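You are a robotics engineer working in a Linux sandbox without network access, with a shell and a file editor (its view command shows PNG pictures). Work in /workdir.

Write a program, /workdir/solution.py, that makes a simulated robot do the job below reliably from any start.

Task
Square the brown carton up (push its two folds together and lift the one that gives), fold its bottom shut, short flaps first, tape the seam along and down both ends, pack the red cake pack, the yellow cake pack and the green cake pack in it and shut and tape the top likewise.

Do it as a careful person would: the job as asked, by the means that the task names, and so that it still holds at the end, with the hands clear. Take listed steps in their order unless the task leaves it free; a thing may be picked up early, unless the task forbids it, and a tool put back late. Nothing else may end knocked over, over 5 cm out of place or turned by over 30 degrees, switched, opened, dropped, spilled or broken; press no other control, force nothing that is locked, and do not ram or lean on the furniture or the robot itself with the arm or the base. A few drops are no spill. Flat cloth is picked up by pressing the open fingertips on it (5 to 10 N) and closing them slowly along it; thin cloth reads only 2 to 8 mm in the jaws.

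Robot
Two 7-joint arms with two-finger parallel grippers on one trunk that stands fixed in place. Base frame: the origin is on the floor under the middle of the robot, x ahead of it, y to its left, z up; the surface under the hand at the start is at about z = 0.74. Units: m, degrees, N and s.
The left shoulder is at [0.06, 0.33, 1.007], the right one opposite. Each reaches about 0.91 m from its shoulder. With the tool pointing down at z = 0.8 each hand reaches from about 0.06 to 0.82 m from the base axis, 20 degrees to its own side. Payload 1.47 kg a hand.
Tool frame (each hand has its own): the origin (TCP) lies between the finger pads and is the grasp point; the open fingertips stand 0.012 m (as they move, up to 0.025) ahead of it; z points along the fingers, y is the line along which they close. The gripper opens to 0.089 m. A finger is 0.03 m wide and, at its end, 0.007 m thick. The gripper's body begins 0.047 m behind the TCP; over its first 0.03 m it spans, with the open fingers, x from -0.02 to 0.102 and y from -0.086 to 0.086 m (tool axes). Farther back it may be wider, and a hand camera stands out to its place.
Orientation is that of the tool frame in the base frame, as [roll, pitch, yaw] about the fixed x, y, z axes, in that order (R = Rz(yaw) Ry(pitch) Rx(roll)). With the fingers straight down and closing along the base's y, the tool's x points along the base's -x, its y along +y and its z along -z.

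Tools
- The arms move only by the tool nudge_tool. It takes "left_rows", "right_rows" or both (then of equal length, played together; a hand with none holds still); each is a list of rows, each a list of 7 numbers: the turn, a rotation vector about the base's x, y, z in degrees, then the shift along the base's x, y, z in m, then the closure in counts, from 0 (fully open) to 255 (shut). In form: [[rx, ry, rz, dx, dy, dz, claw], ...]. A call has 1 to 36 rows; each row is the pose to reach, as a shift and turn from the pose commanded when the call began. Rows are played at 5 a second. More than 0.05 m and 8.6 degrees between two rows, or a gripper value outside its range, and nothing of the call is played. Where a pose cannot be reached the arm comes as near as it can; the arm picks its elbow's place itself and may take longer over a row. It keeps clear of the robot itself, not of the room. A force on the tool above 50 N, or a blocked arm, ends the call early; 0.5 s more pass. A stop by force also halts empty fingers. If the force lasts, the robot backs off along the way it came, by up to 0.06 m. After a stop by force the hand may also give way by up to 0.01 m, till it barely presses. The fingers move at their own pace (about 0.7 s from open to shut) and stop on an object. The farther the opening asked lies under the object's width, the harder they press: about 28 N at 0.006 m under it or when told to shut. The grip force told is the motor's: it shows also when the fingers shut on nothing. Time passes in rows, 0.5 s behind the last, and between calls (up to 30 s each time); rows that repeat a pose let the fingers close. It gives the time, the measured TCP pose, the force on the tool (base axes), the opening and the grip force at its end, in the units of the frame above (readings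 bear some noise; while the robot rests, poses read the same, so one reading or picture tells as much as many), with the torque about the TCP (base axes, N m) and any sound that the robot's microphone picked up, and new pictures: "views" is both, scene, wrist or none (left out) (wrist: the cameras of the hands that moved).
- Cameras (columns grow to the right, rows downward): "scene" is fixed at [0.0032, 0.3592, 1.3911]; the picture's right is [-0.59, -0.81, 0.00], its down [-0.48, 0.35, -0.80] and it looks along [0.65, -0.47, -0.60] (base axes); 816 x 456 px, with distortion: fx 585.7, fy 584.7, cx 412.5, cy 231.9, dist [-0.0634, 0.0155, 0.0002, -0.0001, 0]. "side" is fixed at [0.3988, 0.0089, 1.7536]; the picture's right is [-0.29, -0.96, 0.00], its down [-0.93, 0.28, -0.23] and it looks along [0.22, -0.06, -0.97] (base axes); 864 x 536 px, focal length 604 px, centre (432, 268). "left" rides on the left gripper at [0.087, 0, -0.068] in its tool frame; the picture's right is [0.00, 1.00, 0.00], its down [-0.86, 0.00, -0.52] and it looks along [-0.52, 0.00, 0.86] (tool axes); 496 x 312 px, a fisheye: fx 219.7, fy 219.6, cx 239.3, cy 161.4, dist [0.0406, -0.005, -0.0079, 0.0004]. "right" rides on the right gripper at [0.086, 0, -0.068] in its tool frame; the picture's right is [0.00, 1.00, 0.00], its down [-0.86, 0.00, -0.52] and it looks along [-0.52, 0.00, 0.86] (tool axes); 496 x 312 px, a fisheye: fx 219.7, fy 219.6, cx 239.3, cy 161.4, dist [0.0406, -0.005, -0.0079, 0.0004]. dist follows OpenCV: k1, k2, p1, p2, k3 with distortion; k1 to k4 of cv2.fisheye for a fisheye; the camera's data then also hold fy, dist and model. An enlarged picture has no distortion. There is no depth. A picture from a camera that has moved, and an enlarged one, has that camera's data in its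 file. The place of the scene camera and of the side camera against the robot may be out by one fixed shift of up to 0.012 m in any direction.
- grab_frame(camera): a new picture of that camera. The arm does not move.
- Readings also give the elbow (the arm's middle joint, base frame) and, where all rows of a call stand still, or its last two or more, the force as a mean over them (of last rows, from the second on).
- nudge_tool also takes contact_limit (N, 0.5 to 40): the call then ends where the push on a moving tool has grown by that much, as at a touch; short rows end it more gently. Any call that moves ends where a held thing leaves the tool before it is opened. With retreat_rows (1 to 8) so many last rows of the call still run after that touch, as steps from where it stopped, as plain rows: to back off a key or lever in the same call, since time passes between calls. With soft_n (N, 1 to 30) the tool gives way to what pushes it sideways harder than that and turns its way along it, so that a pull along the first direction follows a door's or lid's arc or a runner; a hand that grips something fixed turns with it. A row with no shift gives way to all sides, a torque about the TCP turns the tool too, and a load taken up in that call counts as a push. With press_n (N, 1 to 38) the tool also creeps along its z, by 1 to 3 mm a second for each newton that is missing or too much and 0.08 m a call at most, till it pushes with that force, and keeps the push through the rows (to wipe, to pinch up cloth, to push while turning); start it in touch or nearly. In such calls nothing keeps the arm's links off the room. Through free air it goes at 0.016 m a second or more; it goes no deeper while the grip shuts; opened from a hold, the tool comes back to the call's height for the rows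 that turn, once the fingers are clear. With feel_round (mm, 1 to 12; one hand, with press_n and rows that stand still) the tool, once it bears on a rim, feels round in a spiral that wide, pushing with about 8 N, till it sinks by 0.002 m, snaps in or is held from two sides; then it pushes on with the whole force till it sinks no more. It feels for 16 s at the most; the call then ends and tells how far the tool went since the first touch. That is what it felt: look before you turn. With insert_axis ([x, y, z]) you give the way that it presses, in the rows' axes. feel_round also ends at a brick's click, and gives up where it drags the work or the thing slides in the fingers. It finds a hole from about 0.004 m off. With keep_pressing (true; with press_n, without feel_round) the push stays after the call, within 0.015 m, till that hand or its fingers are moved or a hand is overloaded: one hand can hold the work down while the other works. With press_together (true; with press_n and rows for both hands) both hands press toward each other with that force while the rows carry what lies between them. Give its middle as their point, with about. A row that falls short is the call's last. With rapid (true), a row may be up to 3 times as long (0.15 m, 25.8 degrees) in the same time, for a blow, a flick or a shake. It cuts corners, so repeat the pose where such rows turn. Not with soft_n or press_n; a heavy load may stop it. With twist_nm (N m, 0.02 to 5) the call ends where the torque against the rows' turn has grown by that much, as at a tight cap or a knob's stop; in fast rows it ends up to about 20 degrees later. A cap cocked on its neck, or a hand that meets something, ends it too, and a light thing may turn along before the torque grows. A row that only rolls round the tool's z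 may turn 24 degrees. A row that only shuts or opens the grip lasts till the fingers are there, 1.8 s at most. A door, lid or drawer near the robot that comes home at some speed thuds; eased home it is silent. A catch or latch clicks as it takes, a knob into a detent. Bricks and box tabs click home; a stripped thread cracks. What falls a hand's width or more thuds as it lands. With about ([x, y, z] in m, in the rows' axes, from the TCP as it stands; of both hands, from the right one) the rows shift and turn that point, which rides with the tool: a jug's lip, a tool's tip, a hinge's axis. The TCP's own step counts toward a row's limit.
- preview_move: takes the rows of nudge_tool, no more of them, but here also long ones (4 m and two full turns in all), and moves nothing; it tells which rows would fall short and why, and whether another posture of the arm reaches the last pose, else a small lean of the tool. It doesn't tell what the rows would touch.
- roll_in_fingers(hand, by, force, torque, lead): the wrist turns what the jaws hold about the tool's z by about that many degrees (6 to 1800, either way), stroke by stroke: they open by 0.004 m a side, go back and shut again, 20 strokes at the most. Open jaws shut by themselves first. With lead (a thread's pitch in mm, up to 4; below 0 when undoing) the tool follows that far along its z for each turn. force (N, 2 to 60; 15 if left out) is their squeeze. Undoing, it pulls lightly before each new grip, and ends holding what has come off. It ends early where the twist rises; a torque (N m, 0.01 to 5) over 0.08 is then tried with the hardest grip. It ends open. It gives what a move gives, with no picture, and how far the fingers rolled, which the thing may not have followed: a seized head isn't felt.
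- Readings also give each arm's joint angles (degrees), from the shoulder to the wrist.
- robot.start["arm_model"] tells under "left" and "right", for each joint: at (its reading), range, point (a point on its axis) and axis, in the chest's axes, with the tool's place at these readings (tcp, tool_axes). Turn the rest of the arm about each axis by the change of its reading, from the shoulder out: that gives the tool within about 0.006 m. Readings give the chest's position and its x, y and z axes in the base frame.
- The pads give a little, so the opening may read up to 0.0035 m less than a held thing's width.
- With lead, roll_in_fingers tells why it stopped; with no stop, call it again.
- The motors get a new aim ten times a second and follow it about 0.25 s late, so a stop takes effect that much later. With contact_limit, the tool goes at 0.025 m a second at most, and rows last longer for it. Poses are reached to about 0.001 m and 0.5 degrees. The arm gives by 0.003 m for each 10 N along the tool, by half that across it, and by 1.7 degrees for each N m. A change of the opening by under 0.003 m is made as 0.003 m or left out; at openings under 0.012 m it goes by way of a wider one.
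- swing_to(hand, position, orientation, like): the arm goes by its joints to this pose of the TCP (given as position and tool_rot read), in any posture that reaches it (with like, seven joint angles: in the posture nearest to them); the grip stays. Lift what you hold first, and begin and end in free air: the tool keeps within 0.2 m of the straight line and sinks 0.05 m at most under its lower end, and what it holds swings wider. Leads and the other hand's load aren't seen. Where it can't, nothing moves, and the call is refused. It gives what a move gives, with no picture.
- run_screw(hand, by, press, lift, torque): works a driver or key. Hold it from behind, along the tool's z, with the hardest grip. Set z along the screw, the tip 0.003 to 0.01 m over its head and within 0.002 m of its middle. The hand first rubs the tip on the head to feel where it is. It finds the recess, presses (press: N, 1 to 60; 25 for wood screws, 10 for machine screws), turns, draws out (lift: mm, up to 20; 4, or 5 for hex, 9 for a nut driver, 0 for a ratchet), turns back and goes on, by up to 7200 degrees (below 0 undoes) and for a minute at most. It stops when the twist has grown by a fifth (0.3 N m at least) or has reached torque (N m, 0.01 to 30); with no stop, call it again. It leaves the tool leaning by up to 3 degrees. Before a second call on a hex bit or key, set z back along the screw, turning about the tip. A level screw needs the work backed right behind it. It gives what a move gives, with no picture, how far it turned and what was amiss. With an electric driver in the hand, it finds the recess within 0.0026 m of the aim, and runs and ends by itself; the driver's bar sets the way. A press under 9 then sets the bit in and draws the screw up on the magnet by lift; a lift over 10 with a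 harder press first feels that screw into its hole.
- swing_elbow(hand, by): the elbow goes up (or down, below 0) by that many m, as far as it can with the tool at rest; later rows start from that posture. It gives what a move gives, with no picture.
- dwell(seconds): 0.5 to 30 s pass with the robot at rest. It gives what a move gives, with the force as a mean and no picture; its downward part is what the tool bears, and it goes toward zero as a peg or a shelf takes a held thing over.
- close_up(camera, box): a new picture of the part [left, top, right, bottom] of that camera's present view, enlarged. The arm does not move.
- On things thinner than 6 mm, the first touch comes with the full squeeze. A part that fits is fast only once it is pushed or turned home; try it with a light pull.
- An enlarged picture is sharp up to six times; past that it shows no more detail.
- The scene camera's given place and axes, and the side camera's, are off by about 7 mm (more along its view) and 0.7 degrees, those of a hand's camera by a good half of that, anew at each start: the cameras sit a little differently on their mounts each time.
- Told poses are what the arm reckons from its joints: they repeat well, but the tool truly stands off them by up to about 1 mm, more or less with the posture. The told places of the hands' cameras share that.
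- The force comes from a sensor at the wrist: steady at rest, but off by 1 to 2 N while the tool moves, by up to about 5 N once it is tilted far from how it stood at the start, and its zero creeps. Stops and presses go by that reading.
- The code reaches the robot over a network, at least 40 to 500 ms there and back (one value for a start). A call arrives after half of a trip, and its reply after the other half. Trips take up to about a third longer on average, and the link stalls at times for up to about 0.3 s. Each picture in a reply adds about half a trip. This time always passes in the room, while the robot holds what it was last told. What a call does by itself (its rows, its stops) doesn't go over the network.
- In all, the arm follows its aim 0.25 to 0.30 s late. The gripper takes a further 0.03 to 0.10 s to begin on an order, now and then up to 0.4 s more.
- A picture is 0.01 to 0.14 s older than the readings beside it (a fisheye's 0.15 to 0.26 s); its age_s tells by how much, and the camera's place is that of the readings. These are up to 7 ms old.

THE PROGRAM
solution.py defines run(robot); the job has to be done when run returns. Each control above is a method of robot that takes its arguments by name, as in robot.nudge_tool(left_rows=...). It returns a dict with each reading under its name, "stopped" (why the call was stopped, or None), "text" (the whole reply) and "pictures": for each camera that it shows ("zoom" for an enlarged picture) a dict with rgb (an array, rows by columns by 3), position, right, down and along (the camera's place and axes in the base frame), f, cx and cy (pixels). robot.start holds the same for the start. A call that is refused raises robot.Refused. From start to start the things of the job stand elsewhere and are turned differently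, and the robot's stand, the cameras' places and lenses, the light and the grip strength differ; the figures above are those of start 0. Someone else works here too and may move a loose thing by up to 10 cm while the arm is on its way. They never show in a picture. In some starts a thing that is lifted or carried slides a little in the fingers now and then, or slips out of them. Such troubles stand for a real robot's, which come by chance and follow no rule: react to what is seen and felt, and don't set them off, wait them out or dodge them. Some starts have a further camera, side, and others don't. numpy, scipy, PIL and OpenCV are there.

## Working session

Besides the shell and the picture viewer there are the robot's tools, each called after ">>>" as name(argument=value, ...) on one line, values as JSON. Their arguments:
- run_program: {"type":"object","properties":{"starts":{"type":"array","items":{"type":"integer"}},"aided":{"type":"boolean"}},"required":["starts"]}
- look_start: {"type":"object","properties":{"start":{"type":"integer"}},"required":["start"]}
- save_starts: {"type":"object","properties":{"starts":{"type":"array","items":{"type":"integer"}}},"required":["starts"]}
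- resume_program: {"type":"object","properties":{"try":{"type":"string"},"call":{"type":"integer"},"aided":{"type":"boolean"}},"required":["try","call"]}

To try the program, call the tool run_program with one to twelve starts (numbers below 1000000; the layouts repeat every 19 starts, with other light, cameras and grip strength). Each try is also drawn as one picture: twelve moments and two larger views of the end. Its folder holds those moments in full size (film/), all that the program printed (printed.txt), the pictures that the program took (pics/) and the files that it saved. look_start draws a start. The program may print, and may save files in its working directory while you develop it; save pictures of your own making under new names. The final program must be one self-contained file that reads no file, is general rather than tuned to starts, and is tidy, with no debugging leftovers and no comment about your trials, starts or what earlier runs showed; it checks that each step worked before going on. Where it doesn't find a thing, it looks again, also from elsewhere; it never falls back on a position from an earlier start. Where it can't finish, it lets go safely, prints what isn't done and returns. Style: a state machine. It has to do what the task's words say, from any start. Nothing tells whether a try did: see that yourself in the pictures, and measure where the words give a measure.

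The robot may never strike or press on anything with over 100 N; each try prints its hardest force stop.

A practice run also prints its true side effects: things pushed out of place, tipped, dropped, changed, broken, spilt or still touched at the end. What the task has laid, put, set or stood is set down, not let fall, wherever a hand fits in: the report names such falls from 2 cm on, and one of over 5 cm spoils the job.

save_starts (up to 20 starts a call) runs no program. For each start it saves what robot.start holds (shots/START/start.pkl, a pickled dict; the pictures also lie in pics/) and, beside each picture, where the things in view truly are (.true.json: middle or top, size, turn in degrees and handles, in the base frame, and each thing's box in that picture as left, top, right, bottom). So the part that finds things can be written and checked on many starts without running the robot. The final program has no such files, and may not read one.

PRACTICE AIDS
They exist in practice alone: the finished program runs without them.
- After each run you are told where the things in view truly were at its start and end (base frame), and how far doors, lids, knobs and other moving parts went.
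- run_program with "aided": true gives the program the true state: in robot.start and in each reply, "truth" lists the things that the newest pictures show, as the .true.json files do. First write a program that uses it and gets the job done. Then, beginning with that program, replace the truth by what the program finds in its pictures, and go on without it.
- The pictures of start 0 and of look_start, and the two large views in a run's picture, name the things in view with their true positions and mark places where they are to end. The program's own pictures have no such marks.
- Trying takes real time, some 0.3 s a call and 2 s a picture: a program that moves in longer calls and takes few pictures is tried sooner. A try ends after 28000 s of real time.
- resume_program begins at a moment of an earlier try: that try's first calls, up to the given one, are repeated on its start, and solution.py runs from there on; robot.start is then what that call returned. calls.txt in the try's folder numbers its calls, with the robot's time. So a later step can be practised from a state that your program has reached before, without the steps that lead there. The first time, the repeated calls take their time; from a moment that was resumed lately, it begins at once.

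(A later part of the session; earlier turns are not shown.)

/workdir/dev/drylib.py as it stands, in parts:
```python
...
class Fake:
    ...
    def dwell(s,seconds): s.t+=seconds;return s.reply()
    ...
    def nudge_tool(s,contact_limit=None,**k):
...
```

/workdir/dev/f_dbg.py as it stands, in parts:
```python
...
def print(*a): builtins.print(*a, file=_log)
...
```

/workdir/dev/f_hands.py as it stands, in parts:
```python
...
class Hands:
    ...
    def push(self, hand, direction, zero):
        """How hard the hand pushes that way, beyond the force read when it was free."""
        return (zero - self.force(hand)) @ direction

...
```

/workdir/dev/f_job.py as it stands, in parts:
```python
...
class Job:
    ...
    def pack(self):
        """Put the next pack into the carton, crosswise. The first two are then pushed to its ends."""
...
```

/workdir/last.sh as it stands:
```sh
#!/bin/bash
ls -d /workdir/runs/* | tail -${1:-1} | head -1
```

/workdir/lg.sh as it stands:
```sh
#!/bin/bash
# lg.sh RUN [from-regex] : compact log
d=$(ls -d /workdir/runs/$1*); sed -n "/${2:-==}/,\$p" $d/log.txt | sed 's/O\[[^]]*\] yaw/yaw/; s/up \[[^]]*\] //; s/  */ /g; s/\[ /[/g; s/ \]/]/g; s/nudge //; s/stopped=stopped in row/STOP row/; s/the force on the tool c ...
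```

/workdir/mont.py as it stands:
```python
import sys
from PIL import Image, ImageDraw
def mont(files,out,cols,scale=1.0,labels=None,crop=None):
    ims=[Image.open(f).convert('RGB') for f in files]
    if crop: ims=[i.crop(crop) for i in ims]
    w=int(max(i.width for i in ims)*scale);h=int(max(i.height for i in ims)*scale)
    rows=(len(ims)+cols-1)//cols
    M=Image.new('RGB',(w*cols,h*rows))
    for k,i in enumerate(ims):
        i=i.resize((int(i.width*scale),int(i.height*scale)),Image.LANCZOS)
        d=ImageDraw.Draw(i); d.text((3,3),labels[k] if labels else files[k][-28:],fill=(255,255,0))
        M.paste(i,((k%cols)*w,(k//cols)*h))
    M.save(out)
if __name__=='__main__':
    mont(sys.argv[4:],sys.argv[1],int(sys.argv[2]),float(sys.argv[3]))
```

View /workdir/v/a.png

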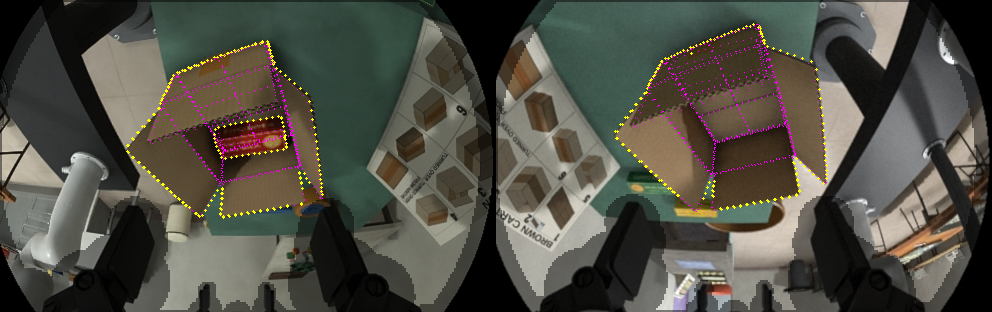

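```bash
cd /workdir
cat > solution.py <<'E'
def run(robot):
    out = open('log.txt', 'w', buffering=1)
    r = robot.nudge_tool(left_rows=[[0, 0, 0, 0, 0, 0, 255]] * 3)
    print(r['text'][:600], file=out)
    robot.dwell(seconds=3)
    r = robot.nudge_tool(left_rows=[[0, 0, 0, 0, 0, 0, 20]] * 3 + [[0, 0, 0, 0, 0, .02 * k, 20] for k in range(1, 6)], views='wrist')
    print(r['text'][:600], file=out)
E
```

```text
(no output)
```

>>> resume_program(try="041_start0", call=372)

```text
start 0: the program ran to its end; ended at 626 s after 3 calls; force stops 0; side effects: none; picture: runs/042_start0/film.png
truly, at the start (base frame, m): brown carton middle [0.583, -0.168, 0.742], turned -117.0 degrees; red cake pack middle [0.583, 0.136, 0.759], turned -107.0 degrees; brown carton inside top [0.547, -0.15, 0.823], turned -117.0 degrees; yellow cake pack middle [0.624, 0.28, 0.759], turned -2.0 degrees; green cake pack middle [0.728, 0.133, 0.759], turned 178.0 degrees; brown carton back bottom flap middle [0.433, -0.271, 0.751], turned to 0.0 degrees (shut 90.0, open 0.0); brown carton right bottom flap middle [0.425, -0.295, 0.745], turned to -0.0 degrees (shut 90.0, open 0.0); brown carton front bottom flap middle [0.506, -0.128, 0.742], turned to 0.0 degrees (shut 90.0, open 0.0); brown carton back wall middle [0.51, -0.31, 0.751], turned to 178.0 degrees (shut 90.0, open 0.0); brown carton left bottom flap middle [0.521, -0.108, 0.748], turned to 0.0 degrees (shut 90.0, open 0.0); brown carton left wall middle [0.594, -0.145, 0.748], turned to 2.0 degrees (shut 90.0, open 0.0); brown carton back top flap middle [0.587, -0.349, 0.751], turned to 0.0 degrees (shut 90.0, open 0.0); brown carton front top flap middle [0.66, -0.207, 0.742], turned to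 0.0 degrees (shut 90.0, open 0.0); brown carton left top flap middle [0.668, -0.183, 0.748], turned to 0.0 degrees (shut 90.0, open 0.0)
truly, at the end (base frame, m): brown carton middle [0.573, -0.097, 0.787], turned -70.0 degrees; red cake pack middle [0.582, 0.136, 0.759], turned -107.0 degrees; yellow cake pack middle [0.624, 0.28, 0.759], turned -2.0 degrees; green cake pack middle [0.728, 0.133, 0.759], turned 178.0 degrees; brown carton right top flap middle [0.534, -0.226, 0.87], turned to -0.0 degrees (shut 90.0, open 0.0); brown carton left top flap middle [0.459, -0.026, 0.87], turned to 0.0 degrees (shut 90.0, open 0.0); brown carton back top flap middle [0.402, -0.162, 0.869], turned to -28.7 degrees (shut 90.0, open 0.0); brown carton left wall middle [0.459, -0.026, 0.787], turned to 89.6 degrees (shut 90.0, open 0.0); brown carton front top flap middle [0.586, -0.092, 0.871], turned to -19.5 degrees (shut 90.0, open 0.0); brown carton right wall middle [0.534, -0.226, 0.787], turned to 89.6 degrees (shut 90.0, open 0.0); brown carton left bottom flap middle [0.474, -0.064, 0.746], turned to 89.9 degrees (shut 90.0, open 0.0); brown carton back wall middle [0.42, -0.155, 0.787], turned to 90.4 degrees (shut 90.0, open 0.0); brown carton front bottom flap middle [0.535, -0.111, 0.742], turned to 90.2 degrees (shut 90.0, open 0.0); brown carton right bottom flap middle [0.52, -0.188, 0.746], turned to 89.9 degrees (shut 90.0, open 0.0); brown carton back bottom flap middle [0.458, -0.141, 0.742], turned to 90.2 degrees (shut 90.0, open 0.0); blue tape gun middle [0.686, -0.49, 0.769], turned 0.0 degrees
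truly, parts that move: brown carton back bottom flap turns from 90 (shut) to 0 (open) degrees: 0 at the start, 0 to 90.3 on the way, 90.2 at the end; brown carton right bottom flap turns from 90 (shut) to 0 (open) degrees: -0 at the start, -0 to 90 on the way, 89.9 at the end; brown carton front bottom flap turns from 90 (shut) to 0 (open) degrees: 0 at the start, 0 to 90.3 on the way, 90.2 at the end; brown carton back wall turns from 90 (shut) to 0 (open) degrees: 178 at the start, 90.4 to 178 on the way, 90.4 at the end; brown carton left bottom flap turns from 90 (shut) to 0 (open) degrees: 0 at the start, 0 to 90 on the way, 89.9 at the end; brown carton left wall turns from 90 (shut) to 0 (open) degrees: 2 at the start, 2 to 89.6 on the way, 89.6 at the end; brown carton back top flap turns from 90 (shut) to 0 (open) degrees: 0 at the start, -55.3 to 1.7 on the way, -28.7 at the end; brown carton front top flap turns from 90 (shut) to 0 (open) degrees: 0 at the start, -40.1 to 0.4 on the way, -19.5 at the end
```

```bash
cd /workdir && grep "left_width\|left_finger\|heard" $(./last.sh)/log.txt; python3 mont.py v/a.png 1 1.5 $(ls $(./last.sh)/pics/*.png | tail -1)
```

```text
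left_width: 0.0528
left_finger_force: 26.7
left_width: 0.0823
left_finger_force: 0.0
```

View /workdir/v/a.png

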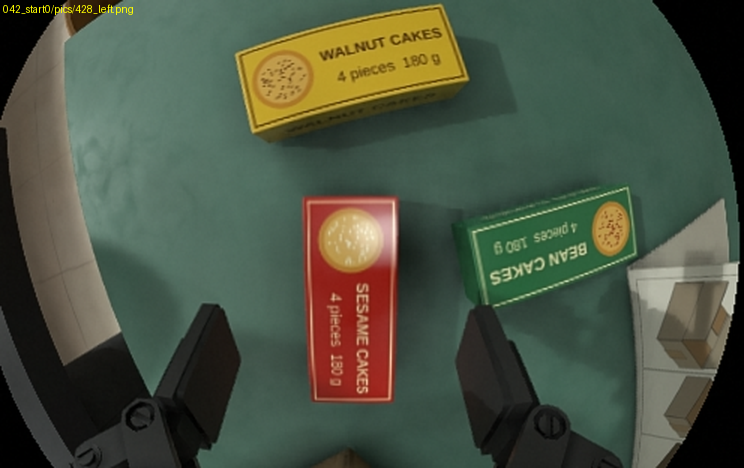

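```bash
cd /workdir; ./lg.sh 034 "== square" | grep -v "swing\|w0.0888\|true\|fit" | head -22 | cut -c1-150;  ./lg.sh 035 "== take_gun" | grep -v "swing\|w0.0888\|true\|fit" | head -8 | cut -c1-150; cat dev/drylib.py | head -80; cat dev/dry.py
```

```text
== square call 39 t=57 cpu=13
 plan left () [0.6 1.5 1.5 1.5] [-92. -36. 118. 109. 46. 57. 94.]
 plan right () [0.9 1.5 1.5 1.5] [86. -49. -94. 126. -44. 61. -73.]
 [41] t=65 R[0.497 -0.418 0.853] F[0.3 0. 0.] w0.0403 g0 
 [44] t=73 L[0.501 0.005 0.855] F[0.3 -0.1 -0.2] w0.0401 g0 
 [48] t=77 L[0.501 0.006 0.775] F[0.3 0. 0.] w0.0401 g0 R[0.496 -0.418 0.773] F[-0.1 0.2 0.] w0.0403 g0 
 [49] t=79 L[0.501 0.006 0.765] F[0.4 0.3 1.] w0.0401 g0 STOP row 7 (left hand): touch
 [50] t=80 R[0.496 -0.418 0.767] F[0. -0.1 0.3] w0.0403 g0 STOP row 5 (right hand): touch
 [51] t=84 L[0.503 -0.005 0.765] F[-1.1 16.7 4.1] w0.0403 g1 R[0.498 -0.41 0.79] F[0.7 -15. 1.] w0.0403 g0 
 [52] t=88 L[0.501 0.001 0.78] F[-0.1 2.5 -1.] w0.0401 g0 R[0.499 -0.255 0.92] F[1. -2.8 4.] w0.0403 g0 
 [53] t=92 L[0.501 -0.074 0.939] F[0.8 -0.2 0.5] w0.0401 g0 
 [54] t=92 L[0.5 -0.075 0.937] F[0.4 -0.2 0.5] w0.0401 g0 
 [55] t=93 L[0.5 -0.075 0.935] F[0.4 -0.2 1.7] w0.0401 g0 
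 [56] t=94 L[0.5 -0.075 0.935] F[-0.2 0. 4.] w0.0401 g0 
 [57] t=97 R[0.497 -0.365 1.008] F[0.5 0. 0.] w0.0403 g0 
 [58] t=99 L[0.501 0.025 0.891] F[0.2 0.4 2.9] w0.0401 g0 
 [60] t=106 L[0.5 -0.07 0.934] F[1.3 -0.2 3.6] w0.0401 g0 
 [61] t=108 L[0.5 -0.07 0.983] F[0.4 -0.6 0.6] w0.0401 g0 
 plan left (0, 20) [1.5 1.5 1.5 1.5] [-93. -33. 118. 91. 50. 68. 104.]
 [73] t=124 L[0.501 -0.109 0.984] F[0.4 -0.2 0.4] w0.0401 g0 
 [76] t=128 L[0.501 -0.109 0.938] F[0.6 -0.3 0.2] w0.0401 g0 
 [77] t=128 L[0.501 -0.109 0.936] F[0.4 -0.2 0.5] w0.0401 g0 
== take_gun call 156 t=0 cpu=0
 plan right () [1. 1.5 1.5 1.5] [-28. 24. -7. 127. -64. -31. 38.]
 [173] t=305 R[0.612 -0.508 0.87] F[-1.1 0.5 0.9] w0.0679 g0 
 [176] t=309 R[0.613 -0.509 0.77] F[-1.1 0.5 0.6] w0.0679 g0 
 [177] t=311 R[0.612 -0.509 0.77] F[-0.9 0.2 0.8] w0.0221 g28 
 [178] t=314 R[0.613 -0.508 0.869] F[-1. 0.4 -3.5] w0.0221 g28 
== tape call 178 t=314 cpu=7
 plan right () [1.5 1. 1.5 1.5] [92. -72. -47. 124. -73. 76. -152.]
import pickle,sys,time,traceback
for f in ('f_head','f_eyes','f_arm','f_hands','f_job'): exec(compile(open(f'/workdir/dev/{f}.py').read(),f,'exec'))
exec(open('/workdir/dev/explain.py').read())
np.set_printoptions(precision=2,suppress=True,linewidth=170)
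V='-v' in sys.argv;X_='-x' in sys.argv;UNTIL=([a[2:] for a in sys.argv if a.startswith('-u')]+['done'])[0]
class Fake:
    class Refused(Exception): pass
    def __init__(s,i):
        s.start=pickle.load(open(f'/workdir/shots/{i}/start.pkl','rb'));s.arms={h:Arm(s.start,h) for h in HANDS}
        s.q={h:np.array(s.start[h+'_joint angles']) for h in HANDS};s.t=0;s.err=0
    def reply(s):
        r={'stopped':None}
        for h in HANDS:
            (p,),(R,),_,_=s.arms[h].forward(s.q[h])
            r.update({h+'_position':p,h+'_tool_rot':Rotation.from_matrix(R).as_euler('xyz',degrees=True),h+'_joint angles':s.q[h],h+'_force':[0,0,0],h+'_width':.05})
        return r
    def dwell(s,seconds): s.t+=seconds;return s.reply()
    def swing_to(s,hand,position,like,orientation): s.t+=1.5+np.abs(s.q[hand]-like).max()/90;s.q[hand]=np.array(like);return s.reply()
    def nudge_tool(s,contact_limit=None,**k):
        for n,rows in k.items():
            h=n[:-5];(p,),(R,),_,_=s.arms[h].forward(s.q[h])
            if contact_limit: rows=rows[:max(1,len(rows)*11//20)]
            for r in rows[2::3]+rows[-1:]:
                (s.q[h],),(e,)=s.arms[h].solve(p+r[3:6],Rotation.from_rotvec(r[:3],degrees=True).as_matrix()@R,s.q[h],10);s.err=max(s.err,e)
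        s.t+=len(rows)/5+.6;r=s.reply()
        if contact_limit: r['stopped']='row %d force as was asked'%len(rows)
        return r
def require(c,m):
    if not c and 'no clear way' in m: raise Trouble(m)
Hands.press=lambda s,h,d,f,z,most=0:0.004
Job.views=lambda s,*h:[]
def update(s,views,things,reach=0):
    for t in things: t.quality,t.seen=1,99
Job.update=update;Job.feel_gun=lambda s:None
_plans=Hands.plans;_plan=Hands.plan;_pair=Hands.pair;notes=[];last={}
def plans(s,hand,options,make,*a,**k):
    tag=f'{hand[0]}:{make.__qualname__.replace("Job.","").replace(".<locals>","")}';options=list(options);last[hand]=tag
    W=_plans(s,hand,options,make,*a,**k)
    if not W or W[0].margins.min()<.25:
        notes.append(tag+(' %s%.1f'%('cjre'[W[0].margins.argmin()],W[0].margins.min()) if W else ' NONE'))
        if X_: print('    ',tag);explain(s,hand,options,make,*a,**k,top=1 if W else 3)
    return W
def show(h,w):
    if V and 'watch' not in last[h]: print('    ',last[h],w.option,w.margins,w.postures[0].round(0))
def plan(s,hand,*a,**k):
    w=_plan(s,hand,*a,**k);show(hand,w);return w
def pair(a,b):
    c=_pair(a,b);g=ball_gap(np.vstack(c['left'].balls),np.vstack(c['right'].balls)).min()
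    for h in c: show(h,c[h])
    m=min(g/.03,*(w.margins.min() for w in c.values()))
    if V: print('     gap %.3f'%g)
    if m<.25: notes.append('pair %s %.1f'%(last['left'],m))
    return c
Hands.plans=plans;Hands.plan=plan;Hands.pair=staticmethod(pair)
_swing=Hands.swing
L=pickle.load(open('/workdir/v/layouts.pkl','rb'))
def setup(i):
    r=Fake(i);j=Job(r);W,table=L[i];j.table=table.reshape(-1,2).astype(float);notes.clear()
    for t,v in zip([j.carton,*j.packs,j.gun,j.leaflet],W.values()): t.numbers=v.copy()
    return r,j
def swing(s,h,q,*a):
    q0=s.joints(h);d=np.abs(q-q0).max()
    if '-s' in sys.argv: print('        swing',h,q0.round(0),q.round(0),'%.0f'%d)
    s.robot.swung=getattr(s.robot,'swung',0)+d;_swing(s,h,q,*a)
Hands.swing=swing
exec(open('/workdir/dev/drylib.py').read())
for i in [int(a) for a in sys.argv[1:] if a[0]!='-'] or range(19):
    t0=time.time();r,j=setup(i)
    state='make_room';spot=None
    try:
        while state not in (UNTIL,'done'):
            if V: print('  ',state,'t=%.0f'%r.t,j.carton.numbers[:4])
            if state=='square': flat=j.carton.numbers[:3].copy()
            if state=='fold_short': spot=j.carton.numbers[:3].copy()
            was=state;state=getattr(j,state)()
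            if r.err>.002: notes.append(f'{was} err{r.err:.3f}')
            r.err=0
    except Trouble as e: notes.append(f'STOP in {state}: {e}')
    print(i,'slides',j.count['slides'],'drags',j.count['drags'],'flat',flat,'spot',spot,'t=%.0f swung=%.0f cpu=%.0f'%(r.t,r.swung,time.time()-t0),'; '.join(notes),flush=True)
```

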